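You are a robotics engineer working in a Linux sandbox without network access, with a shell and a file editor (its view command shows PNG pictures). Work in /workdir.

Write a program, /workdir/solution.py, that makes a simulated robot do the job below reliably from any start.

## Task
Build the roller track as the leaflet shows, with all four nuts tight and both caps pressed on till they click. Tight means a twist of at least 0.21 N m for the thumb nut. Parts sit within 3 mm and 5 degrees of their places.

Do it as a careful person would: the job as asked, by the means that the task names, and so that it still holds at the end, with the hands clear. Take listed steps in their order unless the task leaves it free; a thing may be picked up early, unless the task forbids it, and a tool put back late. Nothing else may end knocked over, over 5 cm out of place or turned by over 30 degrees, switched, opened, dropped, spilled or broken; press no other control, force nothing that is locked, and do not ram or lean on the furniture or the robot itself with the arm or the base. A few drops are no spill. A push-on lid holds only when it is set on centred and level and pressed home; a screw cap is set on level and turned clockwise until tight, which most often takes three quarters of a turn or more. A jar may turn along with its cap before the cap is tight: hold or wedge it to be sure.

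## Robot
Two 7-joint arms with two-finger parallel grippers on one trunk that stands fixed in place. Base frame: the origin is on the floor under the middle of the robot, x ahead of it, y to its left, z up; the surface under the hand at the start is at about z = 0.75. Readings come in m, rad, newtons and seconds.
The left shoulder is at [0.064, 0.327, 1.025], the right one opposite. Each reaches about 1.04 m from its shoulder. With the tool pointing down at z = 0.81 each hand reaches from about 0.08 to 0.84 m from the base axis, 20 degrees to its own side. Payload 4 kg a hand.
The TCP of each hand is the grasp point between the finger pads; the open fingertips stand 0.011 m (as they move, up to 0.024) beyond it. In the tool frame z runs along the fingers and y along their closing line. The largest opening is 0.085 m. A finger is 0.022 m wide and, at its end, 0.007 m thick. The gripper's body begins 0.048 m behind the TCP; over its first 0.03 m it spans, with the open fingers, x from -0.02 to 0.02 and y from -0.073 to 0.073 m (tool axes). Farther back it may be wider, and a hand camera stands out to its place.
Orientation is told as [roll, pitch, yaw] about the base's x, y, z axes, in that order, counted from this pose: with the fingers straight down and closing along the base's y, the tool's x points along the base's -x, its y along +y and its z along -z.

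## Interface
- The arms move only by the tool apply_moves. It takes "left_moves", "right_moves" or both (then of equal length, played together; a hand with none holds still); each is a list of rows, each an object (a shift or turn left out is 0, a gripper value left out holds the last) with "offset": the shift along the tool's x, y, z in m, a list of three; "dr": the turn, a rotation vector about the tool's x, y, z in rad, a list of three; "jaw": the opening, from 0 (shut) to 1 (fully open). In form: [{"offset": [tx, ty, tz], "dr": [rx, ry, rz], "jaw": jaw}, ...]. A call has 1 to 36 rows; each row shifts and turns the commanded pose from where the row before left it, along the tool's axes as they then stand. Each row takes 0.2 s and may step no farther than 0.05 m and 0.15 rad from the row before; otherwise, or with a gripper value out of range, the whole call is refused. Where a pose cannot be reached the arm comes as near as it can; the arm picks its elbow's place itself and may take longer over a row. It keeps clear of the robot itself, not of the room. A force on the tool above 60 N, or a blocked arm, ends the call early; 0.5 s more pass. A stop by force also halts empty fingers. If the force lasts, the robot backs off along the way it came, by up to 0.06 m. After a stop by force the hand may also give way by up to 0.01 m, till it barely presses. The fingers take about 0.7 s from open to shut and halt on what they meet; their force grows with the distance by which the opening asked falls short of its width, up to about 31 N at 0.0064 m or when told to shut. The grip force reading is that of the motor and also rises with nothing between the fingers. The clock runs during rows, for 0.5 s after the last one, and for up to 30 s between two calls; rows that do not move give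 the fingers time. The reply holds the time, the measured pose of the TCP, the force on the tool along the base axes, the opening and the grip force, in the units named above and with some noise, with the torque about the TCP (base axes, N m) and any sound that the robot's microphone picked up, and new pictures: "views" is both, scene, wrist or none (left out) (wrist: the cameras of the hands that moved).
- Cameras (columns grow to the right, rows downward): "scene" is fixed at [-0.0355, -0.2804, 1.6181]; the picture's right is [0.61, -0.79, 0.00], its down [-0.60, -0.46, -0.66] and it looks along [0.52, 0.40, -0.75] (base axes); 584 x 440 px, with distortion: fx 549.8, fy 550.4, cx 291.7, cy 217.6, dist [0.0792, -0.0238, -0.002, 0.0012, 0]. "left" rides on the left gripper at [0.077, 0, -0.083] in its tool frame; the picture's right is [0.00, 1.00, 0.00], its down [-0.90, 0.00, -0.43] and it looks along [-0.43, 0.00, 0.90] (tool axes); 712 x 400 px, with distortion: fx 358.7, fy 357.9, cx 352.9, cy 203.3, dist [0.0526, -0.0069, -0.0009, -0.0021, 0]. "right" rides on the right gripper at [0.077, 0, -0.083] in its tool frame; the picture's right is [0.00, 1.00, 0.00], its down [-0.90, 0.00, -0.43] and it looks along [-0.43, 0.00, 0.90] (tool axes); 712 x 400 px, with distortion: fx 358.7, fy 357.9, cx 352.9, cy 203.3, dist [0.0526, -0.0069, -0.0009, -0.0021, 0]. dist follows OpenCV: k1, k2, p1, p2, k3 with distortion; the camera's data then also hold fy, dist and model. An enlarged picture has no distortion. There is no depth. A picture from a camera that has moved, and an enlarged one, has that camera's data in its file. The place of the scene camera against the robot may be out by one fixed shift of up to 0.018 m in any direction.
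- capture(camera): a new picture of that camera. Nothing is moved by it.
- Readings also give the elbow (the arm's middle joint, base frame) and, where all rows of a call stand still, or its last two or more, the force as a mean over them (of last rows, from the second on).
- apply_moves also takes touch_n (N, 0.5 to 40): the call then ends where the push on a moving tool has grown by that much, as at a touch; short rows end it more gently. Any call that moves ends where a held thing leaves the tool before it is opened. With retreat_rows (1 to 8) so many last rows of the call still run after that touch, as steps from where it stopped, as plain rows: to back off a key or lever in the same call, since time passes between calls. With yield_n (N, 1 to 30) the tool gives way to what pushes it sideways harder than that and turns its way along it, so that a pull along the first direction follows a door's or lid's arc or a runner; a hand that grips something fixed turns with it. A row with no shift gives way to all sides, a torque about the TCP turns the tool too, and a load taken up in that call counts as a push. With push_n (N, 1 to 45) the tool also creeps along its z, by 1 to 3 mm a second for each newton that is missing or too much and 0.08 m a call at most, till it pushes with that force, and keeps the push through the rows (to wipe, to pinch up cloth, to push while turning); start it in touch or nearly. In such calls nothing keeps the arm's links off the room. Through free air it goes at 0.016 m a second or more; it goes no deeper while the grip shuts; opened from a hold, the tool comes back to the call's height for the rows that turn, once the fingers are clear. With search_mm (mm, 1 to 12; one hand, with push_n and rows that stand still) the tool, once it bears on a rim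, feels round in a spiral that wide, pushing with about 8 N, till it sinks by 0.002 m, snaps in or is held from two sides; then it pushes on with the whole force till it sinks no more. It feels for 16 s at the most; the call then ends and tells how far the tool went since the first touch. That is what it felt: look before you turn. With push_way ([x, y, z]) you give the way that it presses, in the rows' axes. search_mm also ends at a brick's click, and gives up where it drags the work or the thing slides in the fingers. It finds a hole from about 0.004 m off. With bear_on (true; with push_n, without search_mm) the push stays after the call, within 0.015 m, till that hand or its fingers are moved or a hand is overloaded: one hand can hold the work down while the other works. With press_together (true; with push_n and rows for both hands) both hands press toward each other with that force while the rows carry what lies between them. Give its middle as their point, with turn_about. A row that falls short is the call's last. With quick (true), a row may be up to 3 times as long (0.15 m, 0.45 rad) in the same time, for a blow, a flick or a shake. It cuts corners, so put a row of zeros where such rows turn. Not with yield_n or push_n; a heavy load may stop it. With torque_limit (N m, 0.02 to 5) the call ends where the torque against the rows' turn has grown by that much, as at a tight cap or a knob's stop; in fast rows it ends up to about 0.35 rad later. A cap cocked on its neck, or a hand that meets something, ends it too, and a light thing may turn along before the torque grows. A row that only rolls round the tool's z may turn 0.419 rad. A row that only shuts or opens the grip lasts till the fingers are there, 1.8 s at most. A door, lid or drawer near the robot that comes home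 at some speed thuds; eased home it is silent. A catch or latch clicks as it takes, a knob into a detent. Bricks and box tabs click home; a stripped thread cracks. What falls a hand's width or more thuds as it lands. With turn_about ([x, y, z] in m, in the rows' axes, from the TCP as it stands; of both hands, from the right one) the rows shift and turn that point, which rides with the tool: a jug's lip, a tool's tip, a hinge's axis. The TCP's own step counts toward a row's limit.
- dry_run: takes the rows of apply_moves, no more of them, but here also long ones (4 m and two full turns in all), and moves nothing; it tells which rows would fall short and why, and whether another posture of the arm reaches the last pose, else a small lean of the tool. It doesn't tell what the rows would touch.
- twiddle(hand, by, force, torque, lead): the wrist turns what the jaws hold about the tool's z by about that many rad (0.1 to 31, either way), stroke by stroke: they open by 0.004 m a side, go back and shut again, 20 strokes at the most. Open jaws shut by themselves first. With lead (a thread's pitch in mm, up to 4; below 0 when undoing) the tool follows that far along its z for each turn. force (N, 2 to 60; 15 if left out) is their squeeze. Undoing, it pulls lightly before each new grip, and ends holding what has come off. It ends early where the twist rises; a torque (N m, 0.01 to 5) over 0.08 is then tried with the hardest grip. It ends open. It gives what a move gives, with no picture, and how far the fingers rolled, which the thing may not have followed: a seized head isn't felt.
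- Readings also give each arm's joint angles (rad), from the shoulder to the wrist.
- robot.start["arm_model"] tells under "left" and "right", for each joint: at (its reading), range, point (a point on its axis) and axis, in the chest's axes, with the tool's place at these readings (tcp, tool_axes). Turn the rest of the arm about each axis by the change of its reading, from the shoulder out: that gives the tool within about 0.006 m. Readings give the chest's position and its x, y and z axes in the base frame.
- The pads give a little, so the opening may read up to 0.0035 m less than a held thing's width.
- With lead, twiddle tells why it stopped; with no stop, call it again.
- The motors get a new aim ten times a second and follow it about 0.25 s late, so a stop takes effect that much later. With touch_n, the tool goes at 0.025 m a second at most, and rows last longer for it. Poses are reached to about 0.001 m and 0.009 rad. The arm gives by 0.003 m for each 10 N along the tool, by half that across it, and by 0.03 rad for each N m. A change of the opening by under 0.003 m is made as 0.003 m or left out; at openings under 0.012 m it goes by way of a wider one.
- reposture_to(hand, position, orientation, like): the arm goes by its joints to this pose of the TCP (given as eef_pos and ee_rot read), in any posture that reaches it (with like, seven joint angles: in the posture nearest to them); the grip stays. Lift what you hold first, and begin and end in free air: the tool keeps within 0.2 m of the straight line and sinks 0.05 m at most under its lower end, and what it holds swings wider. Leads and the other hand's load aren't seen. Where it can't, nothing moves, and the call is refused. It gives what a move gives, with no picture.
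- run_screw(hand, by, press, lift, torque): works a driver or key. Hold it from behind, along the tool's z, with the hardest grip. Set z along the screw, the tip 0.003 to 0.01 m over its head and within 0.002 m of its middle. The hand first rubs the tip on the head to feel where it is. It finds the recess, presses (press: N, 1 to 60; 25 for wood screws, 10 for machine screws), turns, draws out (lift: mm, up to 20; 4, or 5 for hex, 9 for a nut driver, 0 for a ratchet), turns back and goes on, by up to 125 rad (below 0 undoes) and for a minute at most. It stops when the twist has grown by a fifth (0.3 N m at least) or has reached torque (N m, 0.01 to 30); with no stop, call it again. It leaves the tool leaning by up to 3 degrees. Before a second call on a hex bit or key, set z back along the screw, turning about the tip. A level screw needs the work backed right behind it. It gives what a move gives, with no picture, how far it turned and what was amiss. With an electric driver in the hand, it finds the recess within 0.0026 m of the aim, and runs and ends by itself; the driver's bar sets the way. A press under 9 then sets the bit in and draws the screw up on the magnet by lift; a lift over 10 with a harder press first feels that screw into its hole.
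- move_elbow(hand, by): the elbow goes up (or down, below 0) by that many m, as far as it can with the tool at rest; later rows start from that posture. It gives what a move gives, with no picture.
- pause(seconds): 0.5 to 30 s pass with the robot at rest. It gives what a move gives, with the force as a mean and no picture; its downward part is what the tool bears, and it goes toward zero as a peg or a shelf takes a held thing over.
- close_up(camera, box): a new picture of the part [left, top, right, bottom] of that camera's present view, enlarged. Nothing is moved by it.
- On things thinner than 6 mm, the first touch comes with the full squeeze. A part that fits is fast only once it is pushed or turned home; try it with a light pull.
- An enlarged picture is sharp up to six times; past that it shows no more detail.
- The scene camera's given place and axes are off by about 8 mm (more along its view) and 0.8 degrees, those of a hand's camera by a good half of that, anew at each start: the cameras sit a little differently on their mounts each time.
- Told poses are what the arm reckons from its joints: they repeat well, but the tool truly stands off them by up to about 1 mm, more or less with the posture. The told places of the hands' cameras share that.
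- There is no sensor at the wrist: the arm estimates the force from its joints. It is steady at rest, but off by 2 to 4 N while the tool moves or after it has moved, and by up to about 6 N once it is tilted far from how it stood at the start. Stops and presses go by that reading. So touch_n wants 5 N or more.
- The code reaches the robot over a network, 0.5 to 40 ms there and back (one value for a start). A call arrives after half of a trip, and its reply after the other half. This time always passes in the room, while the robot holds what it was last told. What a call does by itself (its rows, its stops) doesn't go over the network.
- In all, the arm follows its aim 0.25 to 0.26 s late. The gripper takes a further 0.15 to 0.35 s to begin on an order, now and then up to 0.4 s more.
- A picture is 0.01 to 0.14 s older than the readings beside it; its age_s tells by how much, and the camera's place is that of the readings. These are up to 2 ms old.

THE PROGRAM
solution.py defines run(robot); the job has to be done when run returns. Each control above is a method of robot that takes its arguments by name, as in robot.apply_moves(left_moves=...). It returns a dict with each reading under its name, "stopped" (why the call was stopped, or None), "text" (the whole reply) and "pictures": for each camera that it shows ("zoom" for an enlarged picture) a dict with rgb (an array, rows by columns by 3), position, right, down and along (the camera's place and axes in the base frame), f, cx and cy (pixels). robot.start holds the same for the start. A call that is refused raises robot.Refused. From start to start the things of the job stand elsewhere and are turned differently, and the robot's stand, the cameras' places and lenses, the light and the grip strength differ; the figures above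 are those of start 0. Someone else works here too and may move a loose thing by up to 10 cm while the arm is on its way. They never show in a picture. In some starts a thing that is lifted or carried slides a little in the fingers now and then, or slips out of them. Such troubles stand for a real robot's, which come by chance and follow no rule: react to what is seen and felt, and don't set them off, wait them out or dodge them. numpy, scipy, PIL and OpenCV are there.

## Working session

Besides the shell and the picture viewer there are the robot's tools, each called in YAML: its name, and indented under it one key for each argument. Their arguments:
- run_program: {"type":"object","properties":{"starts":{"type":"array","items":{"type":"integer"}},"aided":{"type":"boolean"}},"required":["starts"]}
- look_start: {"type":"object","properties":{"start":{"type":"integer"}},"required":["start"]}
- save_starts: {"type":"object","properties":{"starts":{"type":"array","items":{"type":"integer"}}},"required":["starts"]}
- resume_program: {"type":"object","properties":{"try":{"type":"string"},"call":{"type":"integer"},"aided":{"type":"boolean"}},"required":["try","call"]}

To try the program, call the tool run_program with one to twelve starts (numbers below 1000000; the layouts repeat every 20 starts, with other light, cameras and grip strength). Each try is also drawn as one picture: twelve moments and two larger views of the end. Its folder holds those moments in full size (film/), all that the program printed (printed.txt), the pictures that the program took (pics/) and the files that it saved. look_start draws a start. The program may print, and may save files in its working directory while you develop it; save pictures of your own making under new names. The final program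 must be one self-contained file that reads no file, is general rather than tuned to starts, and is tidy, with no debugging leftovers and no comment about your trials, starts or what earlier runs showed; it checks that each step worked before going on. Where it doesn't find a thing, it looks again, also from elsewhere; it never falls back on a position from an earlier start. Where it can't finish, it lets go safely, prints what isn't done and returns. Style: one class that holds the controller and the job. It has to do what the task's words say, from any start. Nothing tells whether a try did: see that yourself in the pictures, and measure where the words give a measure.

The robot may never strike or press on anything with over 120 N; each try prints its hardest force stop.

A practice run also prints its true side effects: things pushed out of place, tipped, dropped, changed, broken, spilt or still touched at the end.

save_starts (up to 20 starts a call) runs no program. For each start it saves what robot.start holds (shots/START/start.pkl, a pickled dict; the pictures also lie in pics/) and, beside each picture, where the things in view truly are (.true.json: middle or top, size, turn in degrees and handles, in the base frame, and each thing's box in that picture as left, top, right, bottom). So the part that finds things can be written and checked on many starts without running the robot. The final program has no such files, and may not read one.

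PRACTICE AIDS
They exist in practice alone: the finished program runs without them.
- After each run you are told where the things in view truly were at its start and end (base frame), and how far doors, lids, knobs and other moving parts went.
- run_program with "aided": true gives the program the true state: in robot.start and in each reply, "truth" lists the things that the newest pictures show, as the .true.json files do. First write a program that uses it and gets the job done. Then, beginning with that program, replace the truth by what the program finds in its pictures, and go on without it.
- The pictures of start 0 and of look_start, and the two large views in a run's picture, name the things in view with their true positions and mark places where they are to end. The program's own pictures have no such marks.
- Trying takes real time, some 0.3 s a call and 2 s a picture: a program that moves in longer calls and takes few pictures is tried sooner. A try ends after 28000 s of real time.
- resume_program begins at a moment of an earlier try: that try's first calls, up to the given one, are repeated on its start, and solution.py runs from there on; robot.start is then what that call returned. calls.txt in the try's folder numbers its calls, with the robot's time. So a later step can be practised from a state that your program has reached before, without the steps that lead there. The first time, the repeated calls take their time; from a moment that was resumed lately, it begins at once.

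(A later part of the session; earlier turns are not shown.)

```bash
cd /workdir; ls; wc -l src/*.py; cat build.sh; ls runs | tail -30
```

```text
build.sh
dev
pics
runs
shots
solution.py
src
start0
  292 src/a_geometry.py
   23 src/b0_head.py
  161 src/b_vision.py
  125 src/c_motion.py
  194 src/d_world.py
  158 src/e_plan.py
  304 src/f_job.py
 1257 total
#!/bin/bash
# usage: build.sh [extra dev files]  -> solution.py
cd /workdir; cat src/a_geometry.py src/b0_head.py src/b_vision.py src/c_motion.py src/d_world.py src/e_plan.py src/f_job.py "$@" > solution.py; python3 -c "import ast;ast.parse(open('solution.py').read())"; wc -l solution.py
012_start35
012_start39
013_start0
013_start2
013_start3
013_start8
014_start43
014_start44
014_start45
014_start46
014_start47
014_start48
014_start50
014_start51
014_start54
014_start56
014_start57
014_start58
015_start58
015_start60
015_start61
015_start62
015_start63
015_start64
015_start65
015_start66
015_start67
015_start72
015_start73
015_start75
```

```bash
cd /workdir; cat src/b0_head.py; cat src/a_geometry.py
```

```text
class RollerTrack:
    """Drives the robot through the job. A step that goes wrong raises RuntimeError and is tried afresh."""

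    def __init__(self, robot):
        self.robot, self.state = robot, robot.start
        joints = {hand: np.array(robot.start['arm_model'][hand]['point']) for hand in SIDE}
        self.shoulder = {hand: robot.start['chest position'] + points[1] @ np.array(robot.start['chest axes'])
                         for hand, points in joints.items()}
        links = np.diff([*joints['left'][1::2], robot.start['arm_model']['left']['tcp']], axis=0)
        self.upper_arm, self.forearm, self.hand_length = norm(links, axis=1)
        self.mount = {hand: np.eye(4) for hand in SIDE}
        self.gain, self.calibrated = {}, set()
        self.on_tool = {hand: inv(self.tool(hand)) @ self.make_view(hand, self.state['pictures'][hand]).told for hand in SIDE}
        self.grid = np.dstack(np.meshgrid(np.arange(0.2, 0.98, CELL), np.arange(-0.66, 0.66, CELL), indexing='ij'))
        self.surface = TABLE
        self.overview, self.surveys, self.misses = [], 0, []
        self.back_edge = 0.0
        self.frame, self.parts, self.put_in = None, [], {}
        self.held = None
        self.parked = set()

"""Builds the roller track: six rollers, two guide rails, four thumb nuts, the end stop and two caps.

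Each part is found in the hand cameras' pictures by fitting the outline of its known shape, is gripped in a way that
suits both where it lies and where it belongs, is measured again in the fingers, and is looked at once it is in place.
Poses are 4 x 4 matrices; lengths are in metres and angles in radians.
"""
import re
from itertools import product
from types import SimpleNamespace as Record

import cv2
import numpy as np
from numpy.linalg import inv, norm
from scipy.linalg import block_diag
from scipy.spatial.transform import Rotation

X, Y, UP = np.eye(3)
QUARTER = np.pi / 2
SIDE = {'left': 1, 'right': -1}
FINGERS_DOWN = np.diag([-1.0, 1.0, -1.0, 1.0])
FULL_OPENING = 0.085
TABLE = 0.75                 # about; the true height is measured
CELL = 0.003                 # of the top views
FINE = CELL / 3              # of the height map
TRAVEL = 0.145               # height of the TCP over the work surface between places
HOVER = 0.06                 # how far above a grip the hand takes its last look
PITCH = 0.001                # of the studs' thread
GLANCING = 0.27              # sine of the angle under which a face mirrors the wood instead of showing its paint
PATIENCE = 12                # setbacks in a row, with nothing gained, after which the job is given up
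TIGHT = 0.4                  # N m; well over the 0.21 asked for, as the wrist's estimate is rough
# From where a hand looks over the table: how far ahead, how far to its own side, and how far turned to that side.
LOOKOUTS = [(0.44, 0.32, 1.57), (0.62, 0.32, 1.57), (0.62, 0.26, 0.6), (0.54, 0.16, 1.57), (0.54, -0.02, 1.57),
            (0.42, 0.08, 0.2)]


# ---------------------------------------------------------------- poses

def unit(vectors):
    return vectors / (norm(vectors, axis=-1, keepdims=True) + 1e-12)


def dot(a, b):
    return np.sum(a * b, axis=-1)


def ramp(value, zero, one):
    return np.clip((value - zero) / (one - zero), 0, 1)


def pose(at=(0, 0, 0), turn=(0, 0, 0)):
    """The pose with this position and this rotation vector."""
    result = np.eye(4)
    result[:3, :3], result[:3, 3] = Rotation.from_rotvec(np.array(turn, float)).as_matrix(), at
    return result


def turn_of(poses):
    return Rotation.from_matrix(poses[..., :3, :3]).as_rotvec()


def placed(where, points):
    return points @ where[:3, :3].T + where[:3, 3]


def nudged(where, shift=(0, 0, 0), turn=(0, 0, 0)):
    """A pose shifted, and turned about its own origin, in the base's axes."""
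    return pose(where[:3, 3] + shift, turn) @ pose(-where[:3, 3]) @ where


def raised(where, height):
    return pose(height * UP) @ where


def tool_pose(at, yaw, lean=(0, 0, 0)):
    """Fingers down, turned about the vertical and then leant by a level rotation vector."""
    return pose(at, lean) @ pose(turn=yaw * UP) @ FINGERS_DOWN


def righting(axis):
    """The rotation vector that takes the vertical to this direction."""
    about = np.cross(UP, axis)
    return unit(about) * np.arctan2(norm(about), axis[2])


def yaw_and_lean(tool, near):
    """The inverse of tool_pose, with the yaw taken within half a turn of `near`."""
    lean = righting(-tool[:3, 2])
    level = pose(turn=-lean) @ tool @ FINGERS_DOWN
    return near + (np.arctan2(level[1, 0], level[0, 0]) - near + np.pi) % (2 * np.pi) - np.pi, lean


def spins(count, axis=UP):
    return np.array([pose(turn=axis * 2 * np.pi * k / count) for k in range(count)])


# ---------------------------------------------------------------- shapes

def ring(radius, z, x=0.0, y=0.0, count=32):
    angle = np.arange(count) * 2 * np.pi / count
    return np.column_stack([x + radius * np.cos(angle), y + radius * np.sin(angle), np.full(count, z)])


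def along_edges(starts, ends, lefts, rights, spacing):
    """Points along edges, each with the edge's direction and the normals of the faces to its left and right."""
    rows = []
    for start, end, left, right in zip(*np.broadcast_arrays(starts, ends, lefts, rights)):
        count = max(1, round(norm(end - start) / spacing))
        rows += [[start + (end - start) * (k + 0.5) / count, unit(end - start), left, right] for k in range(count)]
    return np.array(rows)


def piece(low, high, paint=None, spacing=0.004):
    """A convex solid between two rings of corners. Its outline is looked for where it has a paint."""
    next_low, next_high = np.roll(low, -1, 0), np.roll(high, -1, 0)
    sides = unit(np.cross(next_low - low, high - low))
    normals = np.vstack([sides, -UP, UP])
    faces = np.column_stack([normals, dot(normals, np.vstack([low, low[0], high[0]]))])
    edges = paint and np.vstack([along_edges(low, high, np.roll(sides, 1, 0), sides, spacing),
                                 along_edges(high, next_high, UP, sides, spacing),
                                 along_edges(low, next_low, sides, -UP, spacing)])
    return Record(faces=faces, corners=np.vstack([low, high]), paint=paint, edges=edges)


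def block(x, y, z, *looks, **more):
    (x0, x1), (y0, y1) = sorted(x), sorted(y)
    return piece(*[np.array([[x0, y0, h], [x1, y0, h], [x1, y1, h], [x0, y1, h]]) for h in z], *looks, **more)


def rod(radius, z, *looks, x=0.0, y=0.0, count=32, **more):
    return piece(*[ring(radius, h, x, y, count) for h in z], *looks, **more)


def rim(radius, z, x=0.0):
    """A circle on a part's upper (z above 0) or lower side that shows as a step in brightness."""
    corners = ring(radius / np.cos(np.pi / 16), z, x, count=16)
    return Record(paint='rim', edges=along_edges(corners, np.roll(corners, -1, 0), np.sign(z) * UP, 0 * UP, 1))


def band(radius, z):
    """A circle round a part's girth, beyond which it is darker toward its end."""
    corners = ring(radius, z)[::-1 if z > 0 else 1]
    ends = np.roll(corners, -1, 0)
    return Record(paint='band', edges=along_edges(corners, ends, unit((corners + ends) * [1, 1, 0]), 0 * UP, 1))


def faces_at(where, solid):
    normals = solid.faces[:, :3] @ where[:3, :3].T
    return np.column_stack([normals, solid.faces[:, 3] + normals @ where[:3, 3]])


def span(faces, origins, ways, margin=0.0):
    """At which t the lines origin + t * way enter and leave a convex solid; they miss it if entry comes last."""
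    speed = ways @ faces[:, :3].T
    speed = np.where(abs(speed) < 1e-9, 1e-9, speed)
    t = (faces[:, 3] + margin - origins @ faces[:, :3].T) / speed
    return np.where(speed < 0, t, -np.inf).max(-1), np.where(speed > 0, t, np.inf).min(-1)


def tip_length(opening):
    """How far the fingertips stand beyond the TCP: they swing on an arc."""
    return np.sqrt(0.057 ** 2 - (opening / 2 - 0.006) ** 2) - 0.033


def finger_blocks(opening):
    half, tip = opening / 2, tip_length(opening)
    return [block((-wide, wide), (side * (half + inner), side * min(half + outer, 0.075)), (tip - back, tip - front))
            for side in (-1, 1) for wide, inner, outer, front, back in
            ((0.011, 0, 0.008, 0, 0.038), (0.011, 0.004, 0.014, 0.012, 0.05),
             (0.016, 0.004, 0.03, 0.044, 0.064), (0.02, 0.004, 0.042, 0.062, 0.08))]


def filling(blocks, spacing):
    """Points that fill upright blocks."""
    grids = [np.meshgrid(*[np.linspace(low, high, int((high - low) / spacing) + 2)
                           for low, high in zip(each.corners.min(0), each.corners.max(0))]) for each in blocks]
    return np.vstack([np.stack(grid, -1).reshape(-1, 3) for grid in grids])


HAND_BODY = filling([block((-0.024, 0.024), (-0.077, 0.077), (-0.08, -0.045)),
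                     block((-0.046, 0.046), (-0.05, 0.05), (-0.2, -0.08)),
                     block((0.03, 0.102), (-0.05, 0.05), (-0.125, -0.066))], 0.01)


# ---------------------------------------------------------------- the kit

def make_kind(name, pieces, rims=(), rests=((0, 0, 0),), round_=False, reversible=False, paint=None,
              home=None, **more):
    """A kind of part. `rests` are the ways it can lie, the right way first; `twins` turn it into itself."""
    twins = spins(24) if round_ else spins(2)
    if reversible:
        twins = np.vstack([twins, twins @ pose(turn=np.pi * Y)])
    outline = {}
    for each in [*pieces, *rims]:
        if each.paint:
            outline.setdefault(each.paint, []).append(each.edges)
    corners = np.vstack([each.corners for each in pieces])
    rests = [pose(turn=turn) for turn in rests]
    return Record(name=name, pieces=pieces, outline={paint: np.vstack(edges) for paint, edges in outline.items()},
                  paint=paint or pieces[0].paint, corners=corners, twins=twins, round=round_, home=home,
                  rests=[raised(rest, -placed(rest, corners)[:, 2].min()) for rest in rests], **more)


STUDS = [(x, y) for y in (-0.085, 0.115) for x in (-0.085, 0.085)]
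PEGS = [(x, -0.153) for x in (-0.045, 0.045)]

# The frame's origin is on the surface under its middle; x runs across it and y along it, away from the pegs.
FRAME = make_kind(
    'frame',
    [block((side * 0.076, side * 0.097), (-0.165, 0.165), (0.004, 0.04), 'blue', spacing=0.005) for side in (-1, 1)]
    + [block((-0.096, 0.096), (-0.165, -0.141), (0.004, 0.04), 'blue'),
       block((-0.096, 0.096), (0.145, 0.165), (0.003, 0.016), 'blue')]
    + [rod(0.003, (0.04, 0.066), x=x, y=y, count=8) for x, y in STUDS]
    + [rod(0.004, (0.04, 0.079), x=x, y=y, count=8) for x, y in PEGS],
    plan_size=(0.194, 0.33))
SHADE = block((-0.078, 0.078), (-0.036, 0.036), (0, 0.03))

# `widths` are gripped across the part's y (and z), in its middle or `shifts` to one side; the fingertips reach `bite`
# past `waist`, at least `least_bite`; `entry` is how far above its seat the part first meets the frame.
ROLLER = make_kind(
    'roller', [rod(0.012, (-0.068, 0.068)), rod(0.0125, (-0.074, -0.068), 'black'),
               rod(0.0125, (0.068, 0.074), 'black'), rod(0.004, (-0.092, 0.092), count=8)],
    [band(0.0125, z) for z in (-0.068, 0.068)],
    rests=[QUARTER * Y], round_=True, reversible=True, paint='steel', plan_size=(0.136, 0.022),
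    widths=[0.025], shifts=[], waist=0.0, bite=0.011, least_bite=0.005, entry=0.011,
    seats=[pose((0, -0.11 + 0.05 * k, 0.034), QUARTER * Y) for k in range(6)])
RAIL = make_kind(
    'guide rail', [block((-0.145, 0.145), (-0.0095, 0.0095), (-0.007, 0.007), 'yellow', spacing=0.005)],
    [rim(0.0036, z, x) for z in (-0.007, 0.007) for x in (-0.1, 0.1)],
    rests=[(0, 0, 0), QUARTER * X], reversible=True, plan_size=(0.29, 0.022),
    widths=[0.019], shifts=[], waist=0.0, bite=0.0045, least_bite=-0.003, entry=0.026,
    seats=[pose((x, 0.015, 0.047), QUARTER * UP) for x in (-0.085, 0.085)])
NUT = make_kind(
    'thumb nut', [rod(0.0139, (-0.002, 0.008), 'black'), rod(0.007, (-0.008, -0.001), 'black', count=16)],
    [rim(0.0032, 0.008), rim(0.0032, -0.008)],
    rests=[(0, 0, 0), QUARTER * Y, np.pi * Y, 0.71 * Y], round_=True, home=0.062, plan_size=(0.029, 0.029),
    widths=[0.028], shifts=[0.005], waist=0.003, bite=0.007, least_bite=-0.002, entry=0.006,
    seats=[pose((x, y, 0.068)) for x, y in STUDS])
STOP = make_kind(
    'end stop', [block((-0.068, 0.068), (-0.01, 0.01), (-0.015, 0.015), 'red')],
    [rim(0.0047, z, x) for z in (-0.015, 0.015) for x in (-0.045, 0.045)],
    rests=[(0, 0, 0), QUARTER * Y, QUARTER * X], reversible=True, plan_size=(0.138, 0.03),
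    widths=[0.02, 0.03], shifts=[0.025, 0.045], waist=0.0, bite=0.006, least_bite=-0.006, entry=0.039,
    seats=[pose((0, -0.153, 0.055))])
CAP = make_kind(
    'cap', [rod(0.008, (-0.008, 0.005), 'steel'), piece(ring(0.008, 0.005), ring(0.005, 0.008), 'steel')],
    [rim(0.005, 0.008), rim(0.008, 0.005), rim(0.008, -0.008), rim(0.0043, -0.008)],
    rests=[(0, 0, 0), QUARTER * Y, np.pi * Y], round_=True, home=0.078, plan_size=(0.018, 0.018),
    widths=[0.016], shifts=[0.005], waist=0.0, bite=0.004, least_bite=-0.003, entry=0.006,
    seats=[pose((x, y, 0.081)) for x, y in PEGS])
LEAFLET_ORDER = [ROLLER, RAIL, NUT, STOP, CAP]
ORDER_OF = {kind.name: step for step, kind in enumerate(LEAFLET_ORDER)}


# ---------------------------------------------------------------- pictures

def likeness(rgb, paint):
    """How much each colour looks like a paint, from 0 to 1. Colours are scaled so that bare wood is (1.1, 1, 0.8)."""
    red, green, blue = np.moveaxis(np.log(rgb + 0.06), -1, 0)
    cool, light = blue - red, rgb[..., 1]
    neutral = ramp(cool, -0.27, 0.02) * ramp(cool, 0.6, 0.4)
    if paint == 'blue':
        return 0.6 * ramp(cool, -0.28, 0.1) + 0.4 * ramp(cool, 0.2, 0.6)
    if paint == 'yellow':
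        return ramp(cool, -0.5, -0.9) * ramp(green - red, -0.65, -0.45)
    if paint == 'red':
        return ramp(green - red, -0.35, -0.7)
    if paint == 'black':
        return ramp(light, 1.45, 0.6) * ramp(cool, -0.3, -0.05) * ramp(cool, 0.65, 0.45)
    if paint == 'steel':
        return neutral * ramp(light, 0.3, 1.2)
    return red + green + blue


def project(view, camera, points):
    """The pixels at which points show, and their depths."""
    local = (points - camera[:3, 3]) @ camera[:3, :3]
    depth = np.maximum(local[..., 2], 1e-3)
    x, y = local[..., 0] / depth, local[..., 1] / depth
    k1, k2, p1, p2 = view.lens[:4]
    square = np.minimum(x * x + y * y, 2.5)
    swell = 1 + k1 * square + k2 * square ** 2
    bent = np.stack([x * swell + 2 * p1 * x * y + p2 * (square + 2 * x * x),
                     y * swell + p1 * (square + 2 * y * y) + 2 * p2 * x * y], -1)
    return (bent * view.focal + view.middle).astype(np.float32), depth


def inside(view, pixels, margin=3):
    return np.all((pixels > margin) & (pixels < np.array(view.rgb.shape[1::-1]) - 1 - margin), axis=-1)


def sample(picture, pixels):
    return cv2.remap(picture, pixels, None, cv2.INTER_LINEAR, borderMode=cv2.BORDER_REPLICATE)
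```

```bash
cd /workdir; cat src/c_motion.py
```

```text
    # ------------------------------------------------------------ moving

    def call(self, control, **arguments):
        reply = getattr(self.robot, control)(**arguments)
        if 'left_eef_pos' in reply:
            self.state = reply
        return reply

    def tool(self, hand):
        turn = Rotation.from_euler('xyz', self.state[hand + '_ee_rot']).as_rotvec()
        return pose(self.state[hand + '_eef_pos'], turn) @ FINGERS_DOWN

    def opening(self, hand):
        return self.state[hand + '_width']

    def posture(self, hand, tools):
        """The arm's bearing, stretch, wrist bend and wrist twist at tool poses, with the elbow up."""
        along = tools[..., :3, 2]
        way = tools[..., :3, 3] - self.hand_length * along - self.shoulder[hand]
        stretch = norm(way, axis=-1)
        cosine = np.clip((self.forearm ** 2 + stretch ** 2 - self.upper_arm ** 2) / (2 * self.forearm * stretch), -1, 1)
        downward = unit(np.cross(np.cross(way, -UP), way))
        forearm = cosine[..., None] * unit(way) + np.sqrt(1 - cosine ** 2)[..., None] * downward
        twist = np.arctan2(-dot(forearm, tools[..., :3, 1]), -dot(forearm, tools[..., :3, 0])) % (2 * np.pi)
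        return Record(bearing=np.arctan2(way[..., 1], way[..., 0]), way=way, twist=twist,
                      bend=np.arccos(np.clip(dot(forearm, along), -1, 1)))

    def strain(self, hand, tools, lift=0.0):
        """How awkward tool poses are for an arm; infinite where it cannot take them and rise from them by `lift`."""
        arm = self.posture(hand, tools)
        spare = self.upper_arm + self.forearm - 0.008 - norm(arm.way + lift * UP, axis=-1)
        lean, twist = np.arccos(np.clip(-tools[..., 2, 2], -1, 1)), abs(arm.twist - np.pi)
        cost = 3 * lean ** 2 + 0.6 * ramp(spare, 0.04, 0) ** 2 + ramp(twist, 1.8, 2.7) ** 2 + 0.03 * twist
        possible = ((spare > 0) & (norm(arm.way[..., :2], axis=-1) > 0.24) & (twist < 2.7)
                    & (arm.bend > 0.4) & (arm.bend < 1.9) & (lean < 1.14))
        return np.where(possible, cost, np.inf)

    def within_reach(self, hand, tool):
        """A tool pose, drawn toward the shoulder as far as needed."""
        way = self.posture(hand, tool).way
        level = np.sqrt((self.upper_arm + self.forearm - 0.015) ** 2 - way[2] ** 2)
        return nudged(tool, -unit(way * [1, 1, 0]) * max(0, norm(way[:2]) - level))

    def move(self, hand, *targets, step=0.045, jaw=None, **options):
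        """Takes the tool through poses in straight lines, and says why if it was stopped."""
        now, rows = self.tool(hand), []
        twist = np.pi - SIDE[hand] * self.state[hand + '_joint angles'][6]
        here = np.hstack([now[:3, 3], *yaw_and_lean(now, self.posture(hand, now).bearing + twist)])
        for target in targets:
            arm = self.posture(hand, target)
            there = np.hstack([target[:3, 3], *yaw_and_lean(target, arm.bearing + arm.twist)])
            change = there - here
            count = int(max(norm(change[:3]) / step, (abs(change[3]) + norm(change[4:])) / 0.14)) + 1
            for each in np.linspace(here, there, count + 1)[1:]:
                then = tool_pose(each[:3], each[3], each[4:])
                rows.append({'offset': (inv(now) @ then)[:3, 3].tolist(), 'dr': turn_of(inv(now) @ then).tolist()})
                now = then
            here = there
        if jaw is not None:
            rows[0]['jaw'] = min(jaw / FULL_OPENING, 1.0)
        self.parked.discard(hand)
        for first in range(0, len(rows), 36):
            stopped = self.call('apply_moves', **{hand + '_moves': rows[first:first + 36]}, **options)['stopped']
            if stopped:
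                return stopped
        return None

    def glide(self, hand, *targets, **options):
        """A move through free air, which has to arrive."""
        stopped = self.move(hand, *targets, **options)
        error = inv(self.tool(hand)) @ targets[-1]
        if stopped or norm(error[:3, 3]) > 0.008 or norm(turn_of(error)) > 0.05:
            raise RuntimeError(f'the {hand} hand did not get where it was going ({stopped})')

    def travel(self, hand, target, jaw=None):
        """Goes to a pose by way of a height that clears the work, with the other arm out of the way."""
        for other in SIDE.keys() - {hand}:
            self.park(other)
        now = self.tool(hand)
        error = inv(now) @ target
        if norm((target - now)[:2, 3]) < 0.015 and norm(turn_of(error)) < 0.15:
            return self.glide(hand, target, jaw=jaw)
        ceiling = self.surface + TRAVEL
        if self.held:
            ceiling += max(0, -min(placed(each @ self.held.grip, self.held.part.kind.corners)[:, 2].min() - each[2, 3]
                                   for each in (now, target)) - 0.04)
        over = [self.within_reach(hand, raised(each, ceiling - each[2, 3])) if each[2, 3] < ceiling - 0.005 else each
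                for each in (now, target)]
        self.glide(hand, *(over[1:] if over[0] is now else over), jaw=jaw)
        if over[1] is not target:
            self.glide(hand, target, step=0.03)

    def push(self, hand, force, **options):
        """Presses straight down with a force, and gives the reply's text."""
        way = (-UP @ self.tool(hand)[:3, :3]).tolist()
        return self.call('apply_moves', **{hand + '_moves': [{}] * 8}, push_n=force, push_way=way, **options)['text']

    def set_jaws(self, hand, opening):
        self.call('apply_moves', **{hand + '_moves': [{'jaw': min(opening / FULL_OPENING, 1.0)}]})

    def park(self, hand):
        """Takes an arm to its own side and gives it the posture that the plans count on."""
        if hand in self.parked:
            return
        now, spot = self.tool(hand), np.array([0.34, 0.48 * SIDE[hand], TABLE + 0.28])
        if now[2, 3] < self.surface + TRAVEL + 0.06:
            self.move(hand, self.within_reach(hand, raised(now, self.surface + TRAVEL + 0.07 - now[2, 3])))
        like = [-1.0, 0.4, -0.5, 1.6, 0.2, 1.3, 1.8]
        self.call('reposture_to', hand=hand, position=spot.tolist(), orientation=[0, 0, QUARTER * SIDE[hand]], like=like)
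        self.parked.add(hand)

    def look(self, hand, part=None):
        """A view from a hand's camera, enlarged round a part if one is given."""
        if part is None:
            return self.make_view(hand, self.call('capture', camera=hand)['pictures'][hand])
        wide = self.make_view(hand, self.robot.start['pictures'][hand])
        camera = self.tool(hand) @ self.on_tool[hand] @ self.mount[hand]
        pixels, depth = project(wide, camera, placed(part.pose, part.kind.corners))
        size, margin = np.array(wide.rgb.shape[1::-1]), 0.014 * wide.focal[0] / np.median(depth)
        low, high = np.clip([pixels.min(0) - margin, pixels.max(0) + margin], 0, size)
        half = size * np.clip(np.max((high - low) / size), 0.25, 1) / 2
        middle = np.clip((low + high) / 2, half, size - half)
        box = [int(each) for each in (*(middle - half), *(middle + half))]
        return self.make_view(hand, self.call('close_up', camera=hand, box=box)['pictures']['zoom'])
```

```bash
cd /workdir; cat src/b_vision.py; cat src/d_world.py
```

```text
    # ------------------------------------------------------------ measuring in pictures

    def make_view(self, hand, picture):
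        told = np.eye(4)
        told[:3, 3] = picture['position']
        told[:3, :3] = Rotation.from_matrix(np.column_stack([picture[k] for k in ('right', 'down', 'along')])).as_matrix()
        tool = self.tool(hand)
        return Record(hand=hand, told=told, tool=tool, lens=picture.get('dist', np.zeros(5)),
                      rgb=cv2.GaussianBlur(np.asarray(picture['rgb'], np.float32), (0, 0), 0.7),
                      focal=np.array([picture['f'], picture.get('fy', picture['f'])]),
                      middle=np.array([picture['cx'], picture['cy']]),
                      fingers=[faces_at(tool, each) for each in finger_blocks(self.opening(hand))])

    def camera(self, view):
        return view.told @ self.mount[view.hand]

    def balance(self, hand, views):
        """Scales a camera's colours by the wood, which fills most of its pictures."""
        rgb = np.vstack([view.rgb[:240:4, ::4].reshape(-1, 3) for view in views])
        wood = rgb[(rgb[:, 0] > 1.1 * rgb[:, 2]) & (rgb[:, 0] < 2 * rgb[:, 2])]
        self.gain[hand] = (np.array([1.1, 1, 0.8]) / np.median(wood, axis=0)).astype(np.float32)

    def solids_near(self, part):
        """The faces of the other known things that may hide a part."""
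        return [faces_at(other.pose, each) for other in self.known() if other is not part
                for each in other.kind.pieces
                if norm(placed(other.pose, each.corners.mean(0)) - part.pose[:3, 3]) < 0.25]

    def trace(self, kind, where, view, reach, screens):
        """Looks for the outline of a part within `reach` of where it should show.

        Gives, for each point of it that should be in sight: its place, the outward direction across the line of
        sight, the size of a pixel there, how far out the edge lies (nan if none), and how like the paint it is beyond.
        """
        camera = self.camera(view)
        eye, found = camera[:3, 3], []
        for paint, edges in kind.outline.items():
            points, (ways, lefts, rights) = placed(where, edges[:, 0]), edges[:, 1:].swapaxes(0, 1) @ where[:3, :3].T
            sight = points - eye
            facing = -dot(unit(sight), np.array([lefts, rights]))
            side = 1 * (facing[0] > 0) - 1 * (facing[1] > 0)
            side[(facing.max(0) < GLANCING) & (dot(lefts, rights) < 0.5)] = 0
            pixels, depth = project(view, camera, points)
            keep = np.flatnonzero((side != 0) & inside(view, pixels, 5) & (norm(np.cross(unit(sight), ways), axis=1) > 0.2))
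            for each in kind.pieces:
                enter, leave = span(faces_at(where, each), eye, sight[keep], -0.0002)
                keep = keep[(enter > leave) | ((enter > 0.999) & (paint != each.paint))]
            for faces in view.fingers + screens:
                enter, leave = span(faces, eye, sight[keep], 0.0005)
                keep = keep[(enter > leave) | (enter > 0.99)]
            if len(keep):
                outward = unit(np.cross(sight[keep], ways[keep])) * side[keep, None]
                pixel = depth[keep] / view.focal[0]
                offset, beyond = self.edge_offsets(view, paint, points[keep], ways[keep], outward, pixel, reach)
                found.append(np.column_stack([points[keep], outward, pixel, offset, beyond]))
        return np.vstack(found) if found else np.zeros((0, 9))

    def edge_offsets(self, view, paint, points, ways, outward, pixel, reach):
        """Where, along short lines across an outline, the paint gives way, and how like it their outer ends are."""
        reach = np.maximum(reach, 2.5 * pixel)
        step = np.maximum(0.5 * pixel, reach / 24)
        half, gap = int(np.median(reach / step)) + 1, max(2, int(np.median(2 * pixel / step)))
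        marks = np.arange(-half - gap, half + gap + 1)
        lines = points[:, None] + (step[:, None] * marks)[..., None] * outward[:, None]
        spread = ways * np.maximum(1.3 * pixel, 0.0003)[:, None]
        camera = self.camera(view)
        rgb = np.mean([sample(view.rgb, project(view, camera, lines + k * spread[:, None])[0]) for k in (-1, 0, 1)], 0)
        rgb *= self.gain[view.hand]
        like = likeness(rgb, paint)
        drop = like[:, :-2 * gap] - like[:, 2 * gap:]
        drop = np.clip(abs(drop) if paint == 'rim' else drop, 0, 1)
        change = (rgb[:, 2:] - rgb[:, :-2])[:, gap - 1:len(marks) - gap - 1]
        if paint in ('blue', 'yellow', 'red'):
            tone = unit(np.sum(rgb * like[..., None] ** 4, axis=1, keepdims=True))
            change = change - 0.85 * tone * dot(change, tone)[..., None]    # mere shading makes no outline
        change = norm(change, axis=2)
        marks = marks[gap:-gap]
        best = np.argmax(drop * np.sqrt(change) * (1 - 0.4 * (marks / half) ** 2), axis=1)
        rows = np.arange(len(best))
        peak = change * (abs(marks - marks[best, None]) <= gap)
        peak = np.clip(peak - 0.7 * peak.max(1, keepdims=True), 0, None) + 1e-12
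        offset = step * (peak @ marks) / peak.sum(1)
        offset[(drop[rows, best] <= 0.2) | (abs(offset) >= reach)] = np.nan
        return offset, like[:, -1] * (paint not in ('rim', 'band'))

    def fit(self, kind, start, views, spread, reach, screens=(), axes=np.eye(3), slide=(0, 0, 0), tune=False):
        """The pose near `start` at which a part's outline matches the views best.

        `spread` tells how far (3 shifts, 3 turns, along `axes`) it may be from `start`; the search begins `slide`
        away. With `tune`, the camera's place on the hand is fitted too. The outline may show a little swollen or shrunk.
        `support` is the share of the outline in sight that was found; `scores` tells it view by view, less the share
        that has more of the paint outside.
        """
        spread = np.r_[spread, np.array([6e-3] * 3 + [0.012] * 3) * (1 if tune else 1e-6), 0.5]
        basis = block_diag(np.kron(np.eye(4), axes), 1)
        stiffness = basis @ np.diag(spread ** -2.0) @ basis.T
        where, total = nudged(start, slide), np.r_[slide, np.zeros(10)]
        for reach in [*np.geomspace(reach, 0.001, 2 + int(2.5 * np.log(reach / 0.001))), 0.001]:
            traces = [self.trace(kind, where, view, reach, list(screens)) for view in views]
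            slopes, offsets, weights = [], [], []
            for view, trace in zip(views, traces):
                trace, camera = trace[np.isfinite(trace[:, 7])], self.camera(view)
                points, outward, pixel = trace[:, :3], trace[:, 3:6], trace[:, 6]
                slopes.append(np.column_stack([
                    outward, np.cross(points - where[:3, 3], outward), -outward @ camera[:3, :3],
                    np.cross(camera[:3, 3] - points, outward) @ camera[:3, :3], pixel]))
                offsets.append(trace[:, 7] - total[12] * pixel)
                weights.append(1 / (1.5 * pixel + 0.0002) ** 2 / (1 + len(trace) / 100))
            slopes, offsets, weights = np.vstack(slopes), np.concatenate(offsets), np.concatenate(weights)
            change = np.zeros(13)
            for scale in (1, 0.5, 0.3, 0.25, 0.25):
                weighted = slopes.T * weights / (1 + ((offsets - slopes @ change) / (scale * reach + 0.0003)) ** 2)
                change = np.linalg.solve(weighted @ slopes + stiffness, weighted @ offsets - stiffness @ total)
            total += change
            where = nudged(where, change[:3], change[3:6])
            if tune:
                self.mount[views[0].hand] = self.mount[views[0].hand] @ pose(change[6:9], change[9:12])
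        found = np.array([np.exp(-0.5 * (np.nan_to_num(t[:, 7], nan=1) / (0.0004 + t[:, 6])) ** 2).sum() for t in traces])
        spilt, sought = np.array([(t[:, 8].sum(), len(t)) for t in traces]).T
        return Record(pose=where, support=found.sum() / (sought.sum() + 4), evidence=np.sum(found - sought / 2),
                      scores=(found - spilt) / (sought + 8))

    def top_view(self, views, height, pictures):
        """The mean of pictures, as seen on a level plane from above."""
        points = np.dstack([self.grid, np.full(self.grid.shape[:2], height)])
        total, count = 0, 0
        for view, picture in zip(views, pictures):
            camera = self.camera(view)
            clear = np.ones(view.rgb.shape[:2], np.float32)
            for each in finger_blocks(FULL_OPENING):
                corners = project(view, camera, placed(view.tool, each.corners))[0]
                cv2.fillConvexPoly(clear, cv2.convexHull(np.clip(corners, -2000, 2000).astype(np.int32)), 0)
            pixels, _ = project(view, camera, points)
            steep = unit(camera[:3, 3] - points)[..., 2]
            weight = sample(cv2.erode(clear, np.ones((15, 15))), pixels) * inside(view, pixels) * steep ** 6 * (steep > 0.6)
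            total, count = total + sample(picture, pixels) * weight, count + weight
        return (total / (count + 1e-6)).astype(np.float32)

    def candidates(self, kind, views, height, paints):
        """Poses, likeliest first, at which a patch of a part's colour and size shows on a level plane."""
        masks = [np.max([likeness(view.rgb * self.gain[view.hand], paint) for paint in paints], 0) ** 2 for view in views]
        top = self.top_view(views, height, masks)
        length, width = kind.plan_size
        cells = int((np.hypot(length, width) / 2 + 0.012) / CELL)
        offsets = CELL * np.dstack(np.mgrid[-cells:cells + 1, -cells:cells + 1])
        yaws = np.arange(0, np.pi, np.pi / 48) if length != width else np.zeros(1)
        scores = []
        for yaw in yaws:
            along, across = np.moveaxis(abs(offsets @ pose(turn=yaw * UP)[:2, :2]), -1, 0)
            out = np.hypot(along, across) - length / 2 if length == width else np.maximum(along - length / 2, across - width / 2)
            body = (out < 0) & (out > -0.022)
            beside = ~body & (out < 0.012) & (out > -0.04)
            scores.append(cv2.filter2D(top, -1, (body / body.sum() - beside / beside.sum()).astype(np.float32)))
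        score, found = np.max(scores, 0), []
        while score.max() > 0.25 and len(found) < 14:
            cell = np.unravel_index(np.argmax(score), score.shape)
            yaw = yaws[np.argmax([each[cell] for each in scores])]
            found.append(nudged(pose((*self.grid[cell], height), turn_of(kind.rests[0])), turn=yaw * UP))
            along, across = np.moveaxis(abs((self.grid - self.grid[cell]) @ pose(turn=yaw * UP)[:2, :2]), -1, 0)
            score[(along < 0.6 * length + 0.005) & (across < 0.6 * width + 0.005)] = 0
        return found

    # ------------------------------------------------------------ knowing where things are

    def known(self):
        return [self.frame] + self.parts if self.frame else []

    def seated(self, kind=None):
        return [part for part in self.parts if part.seat is not None and (kind is None or part.kind is kind)]

    def survey(self):
        """Looks over the whole table with both hands, each time from other places, and finds the frame and the parts."""
        self.overview = []
        ahead = (0, -0.06, 0.04)[self.surveys % 3]
        self.surveys += 1
        for hand in ('right', 'left'):
            for x, y, yaw in LOOKOUTS:
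                spot = tool_pose((x + ahead, y * SIDE[hand], TABLE + 0.29), yaw * SIDE[hand])
                self.travel(hand, self.within_reach(hand, spot), jaw=FULL_OPENING)
                self.overview.append(self.look(hand))
            if hand not in self.calibrated:
                self.balance(hand, self.overview[-len(LOOKOUTS):])
                self.find_frame()
                self.calibrate(hand)
        self.find_frame()
        self.back_edge = max(self.back_edge, self.frame.pose[0, 3] + 0.11)
        self.review_seats()
        for kind in LEAFLET_ORDER:
            self.find_loose(kind)

    def review_seats(self):
        """Forgets the loose parts, and those of the uppermost kind that the overview does not show in their seats."""
        uppermost = max((ORDER_OF[part.kind.name] for part in self.put_in.values()), default=0)
        self.parts = []
        for part in sorted(self.put_in.values(), key=lambda each: ORDER_OF[each.kind.name]):
            part.pose = self.frame.pose @ part.seat
            part.views = self.best_views(part.pose[:3, 3])
            fastened = part.home or part.turned > 3
            if fastened or ORDER_OF[part.kind.name] < uppermost or self.sits(part, part.seat):
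                self.parts.append(part)

    def sits(self, part, seat):
        """Whether its views show a part in a seat."""
        where = self.frame.pose @ seat
        fit = self.fit(part.kind, where, part.views, [0.002] * 3 + [0.03] * 3, 0.004, self.solids_near(part))
        error = inv(where) @ fit.pose
        return fit.support > 0.45 and norm(error[:3, 3]) < 0.0035 and norm(turn_of(error)) < 0.06

    def loaded_frame(self):
        """The frame's shape, with what is seated on it and the shade under its rollers as things that hide its outline."""
        load = [faces_at(part.seat, each) + (0, 0, 0, 0.002) for part in self.seated() for each in part.kind.pieces]
        load += [faces_at(pose(part.seat[:3, 3] * Y), SHADE) for part in self.seated(ROLLER)]
        return Record(**{**vars(FRAME), 'pieces': FRAME.pieces + [Record(faces=faces, paint=None) for faces in load]})

    def find_frame(self):
        paints = ['blue'] + [kind.paint for kind in (RAIL, STOP) if self.seated(kind)]
        guesses = [nudged(guess, (self.surface - guess[2, 3]) * UP, turn * UP) for turn in (0, np.pi)
                   for guess in self.candidates(FRAME, self.overview, self.surface + 0.04, paints)[:2]]
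        spread = [0.02, 0.02, 1e-5 if self.calibrated else 0.01, 1e-5, 1e-5, 0.1]
        fits = [self.fit(self.loaded_frame(), guess, self.overview, spread, 0.015)
                for guess in guesses + ([self.frame.pose] if self.frame else [])]
        if not fits or max(fit.support for fit in fits) < 0.2:
            raise RuntimeError('the frame is not in sight')
        self.move_frame(max(fits, key=lambda fit: fit.evidence).pose)

    def move_frame(self, where):
        self.frame = self.frame or Record(kind=FRAME)
        self.frame.pose = pose(where[:3, 3], np.arctan2(where[1, 0], where[0, 0]) * UP)
        for part in self.seated():
            part.pose = self.frame.pose @ part.seat

    def calibrate(self, hand):
        """Finds how a camera sits on its hand, from views of the frame from several sides."""
        side, middle = SIDE[hand], self.frame.pose[:3, 3] + 0.03 * UP
        bearing = self.posture(hand, tool_pose(middle, 0)).bearing
        views = [view for view in self.overview if view.hand == hand]
        for twist, lean in ((0.8, (0, 0)), (1.6, (-0.5, 0)), (2.4, (0, 0.45)), (3.9, (0, 0))):
            tool = tool_pose(middle, bearing + twist * side)
            tool = tool @ pose(turn=(lean[1] * side, lean[0], 0))
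            camera = tool @ self.on_tool[hand]
            aim = camera[:3, 3] + 0.27 * unit(camera[:3, 2] - 0.15 * camera[:3, 1])
            self.travel(hand, self.within_reach(hand, nudged(tool, middle - aim)))
            views.append(self.look(hand))
        for twist in (1.5 * np.pi, 0.5 * np.pi):
            self.travel(hand, self.within_reach(hand, tool_pose(middle + 0.09 * UP, bearing + twist)))
            views.append(self.look(hand))
        self.match_camera(hand, views)

    def match_camera(self, hand, views):
        """Fits the frame, with its pegs at either end, together with the place of a camera on its hand."""
        matches, spread = [], [0.02, 0.02, 1e-5 if self.calibrated else 0.02, 0.001, 0.001, 0.1]
        for turn in (0, np.pi):
            where, self.mount[hand] = nudged(self.frame.pose, turn=turn * UP), np.eye(4)
            for reach in (0.015, 0.008, 0.003):
                fit = self.fit(FRAME, where, views, spread, reach, tune=True)
                where = fit.pose
            matches.append((fit, self.mount[hand]))
        fit, self.mount[hand] = max(matches, key=lambda match: match[0].evidence)
        if fit.support < 0.7:
            self.mount[hand] = np.eye(4)
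            raise RuntimeError(f'the {hand} camera could not be matched to the frame')
        self.move_frame(fit.pose)
        self.surface = fit.pose[2, 3]
        self.calibrated.add(hand)

    def track_frame(self, view):
        """Follows shifts of the frame, which stands loose; the larger a shift, the more of a view has to speak for it."""
        screens = [faces_at(part.pose, each) for part in self.parts if part.seat is None for each in part.kind.pieces]
        if self.held:
            screens += [faces_at(view.tool @ self.held.grip, each) for each in self.held.part.kind.pieces]
        fits = [self.fit(self.loaded_frame(), self.frame.pose, [view], [far / 2, far / 2, 1e-5, 1e-5, 1e-5, 2 * far],
                         far, screens) for far in (0.001, 0.004, 0.015)]
        best = np.argmax([fit.evidence - doubt for fit, doubt in zip(fits, (0, 8, 20))])
        if fits[best].support > (0.55, 0.55, 0.75)[best]:
            self.move_frame(fits[best].pose)
        elif all(fit.support < 0.25 and fit.evidence < -25 for fit in fits):
            raise RuntimeError('the frame is not where it was')

    def find_loose(self, kind):
        """Adds the parts of a kind that show best in the overview, on the table or else on top of the work."""
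        missing, found = len(kind.seats) - len(self.seated(kind)), []
        for lift in (0, 0.045) if missing else ():
            for guess in self.candidates(kind, self.overview, self.surface + kind.rests[0][2, 3] + lift, [kind.paint]):
                part = Record(kind=kind, pose=guess, seat=None, home=False, turned=0.0, views=self.best_views(guess[:3, 3]))
                if not self.out_of_question(part) and (not lift or self.on_frame(guess[:3, 3], 0.02)):
                    part.score = np.sort([0.2, *self.identify(part).scores])[-2:].mean()    # glare may spoil some views
                    found.append(part)
        for part in sorted(found, key=lambda each: 0.1 * self.doubts(each) - each.score):
            if missing and part.score > 0.44 and not self.out_of_question(part):
                self.parts.append(part)
                missing -= 1

    def doubts(self, part):
        """How often a close look has failed to show a part at this place."""
        return sum(norm(spot - part.pose[:3, 3]) < 0.02 for spot in self.misses)

    def on_frame(self, points, margin):
        return np.all(abs(placed(inv(self.frame.pose), points)[..., :2]) < np.array(FRAME.plan_size) / 2 + margin, axis=-1)

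    def best_views(self, point):
        """The views of the overview that show a point largest, past the fingers."""
        shown = []
        for view in self.overview:
            camera = self.camera(view)
            pixel, _ = project(view, camera, point)
            spans = [span(faces, camera[:3, 3], point - camera[:3, 3], 0.003) for faces in view.fingers]
            if inside(view, pixel, 15) and all(enter > leave for enter, leave in spans):
                shown.append((norm(point - camera[:3, 3]), len(shown), view))
        return [view for _, _, view in sorted(shown)[:4]]

    def out_of_question(self, part):
        """Whether a place is off the table's height, beyond the rollers' rack, or filled by something that is known."""
        middle = part.pose[:3, 3]
        _, along, height = placed(inv(self.frame.pose), middle)
        return not part.views or not -0.008 < height < 0.11 or along > 0.43 or any(
            np.all(faces[:, :3] @ middle - faces[:, 3] < 0.003) for faces in self.solids_near(part))

    def identify(self, part):
        """Works out from its views where a loose part is and how it lies, preferring the plainest way that fits."""
        kind, screens = part.kind, self.solids_near(part)
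        long = kind.plan_size[0] > 0.1
        shift = [0.01, 0.01, 0.004 if kind is ROLLER or len(part.views) < 2 else 0.01]

        def fit(guess, tilt, reach=0.004):
            return self.fit(kind, guess, part.views, shift + [tilt, tilt, 0.2], reach, screens)

        def better(best, others, margin):
            other = max(others, key=lambda each: each.evidence, default=best)
            return other if other.evidence > best.evidence + margin * (abs(best.evidence) + 25) else best

        first = fit(part.pose, 0.03, 0.012 if long else 0.006)
        lengthwise = first.pose[:3, 2 if kind.round else 0]
        there = pose(first.pose[:3, 3], np.arctan2(lengthwise[1], lengthwise[0]) * UP)
        plainest = kind.rests[2 if kind is CAP and self.shows_bore(part.views, first.pose) else 0]
        best = fit(there @ pose(turn=turn_of(plainest)), 1e-5)
        doubtful = best.support < 0.75
        for rest in kind.rests[1:]:
            headed = abs(rest[2, 0]) < 0.5 if long else abs(rest[2, 2]) > 0.99
            guesses = there @ spins(1 if headed else 8) @ pose(turn=turn_of(rest)) if headed or doubtful else ()
            best = better(best, [fit(guess, 1e-5) for guess in guesses], 0.08)
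        best = better(best, [fit(each.pose, 0.1 if long else 0.3) for each in (first, best)], 0.12)
        part.pose = self.unspun(best.pose) if kind.round else best.pose
        return best

    def shows_bore(self, views, cap):
        """Whether the top of a standing cap is dark in the middle, as it is with the mouth up."""
        rings = cap[:3, 3] + np.array([ring(radius, 0.006) for radius in (0.002, 0.006)])
        shades = [sample(view.rgb, project(view, self.camera(view), rings)[0]).mean((1, 2)) for view in views]
        return any(middle < 0.65 * border for middle, border in shades)

    @staticmethod
    def unspun(where):
        """The pose of a round part, turned about its axis so that its y is level."""
        tilt, heading = np.arccos(np.clip(where[2, 2], -1, 1)), np.arctan2(where[1, 2], where[0, 2])
        return pose(where[:3, 3], heading * UP) @ pose(turn=tilt * Y)
```

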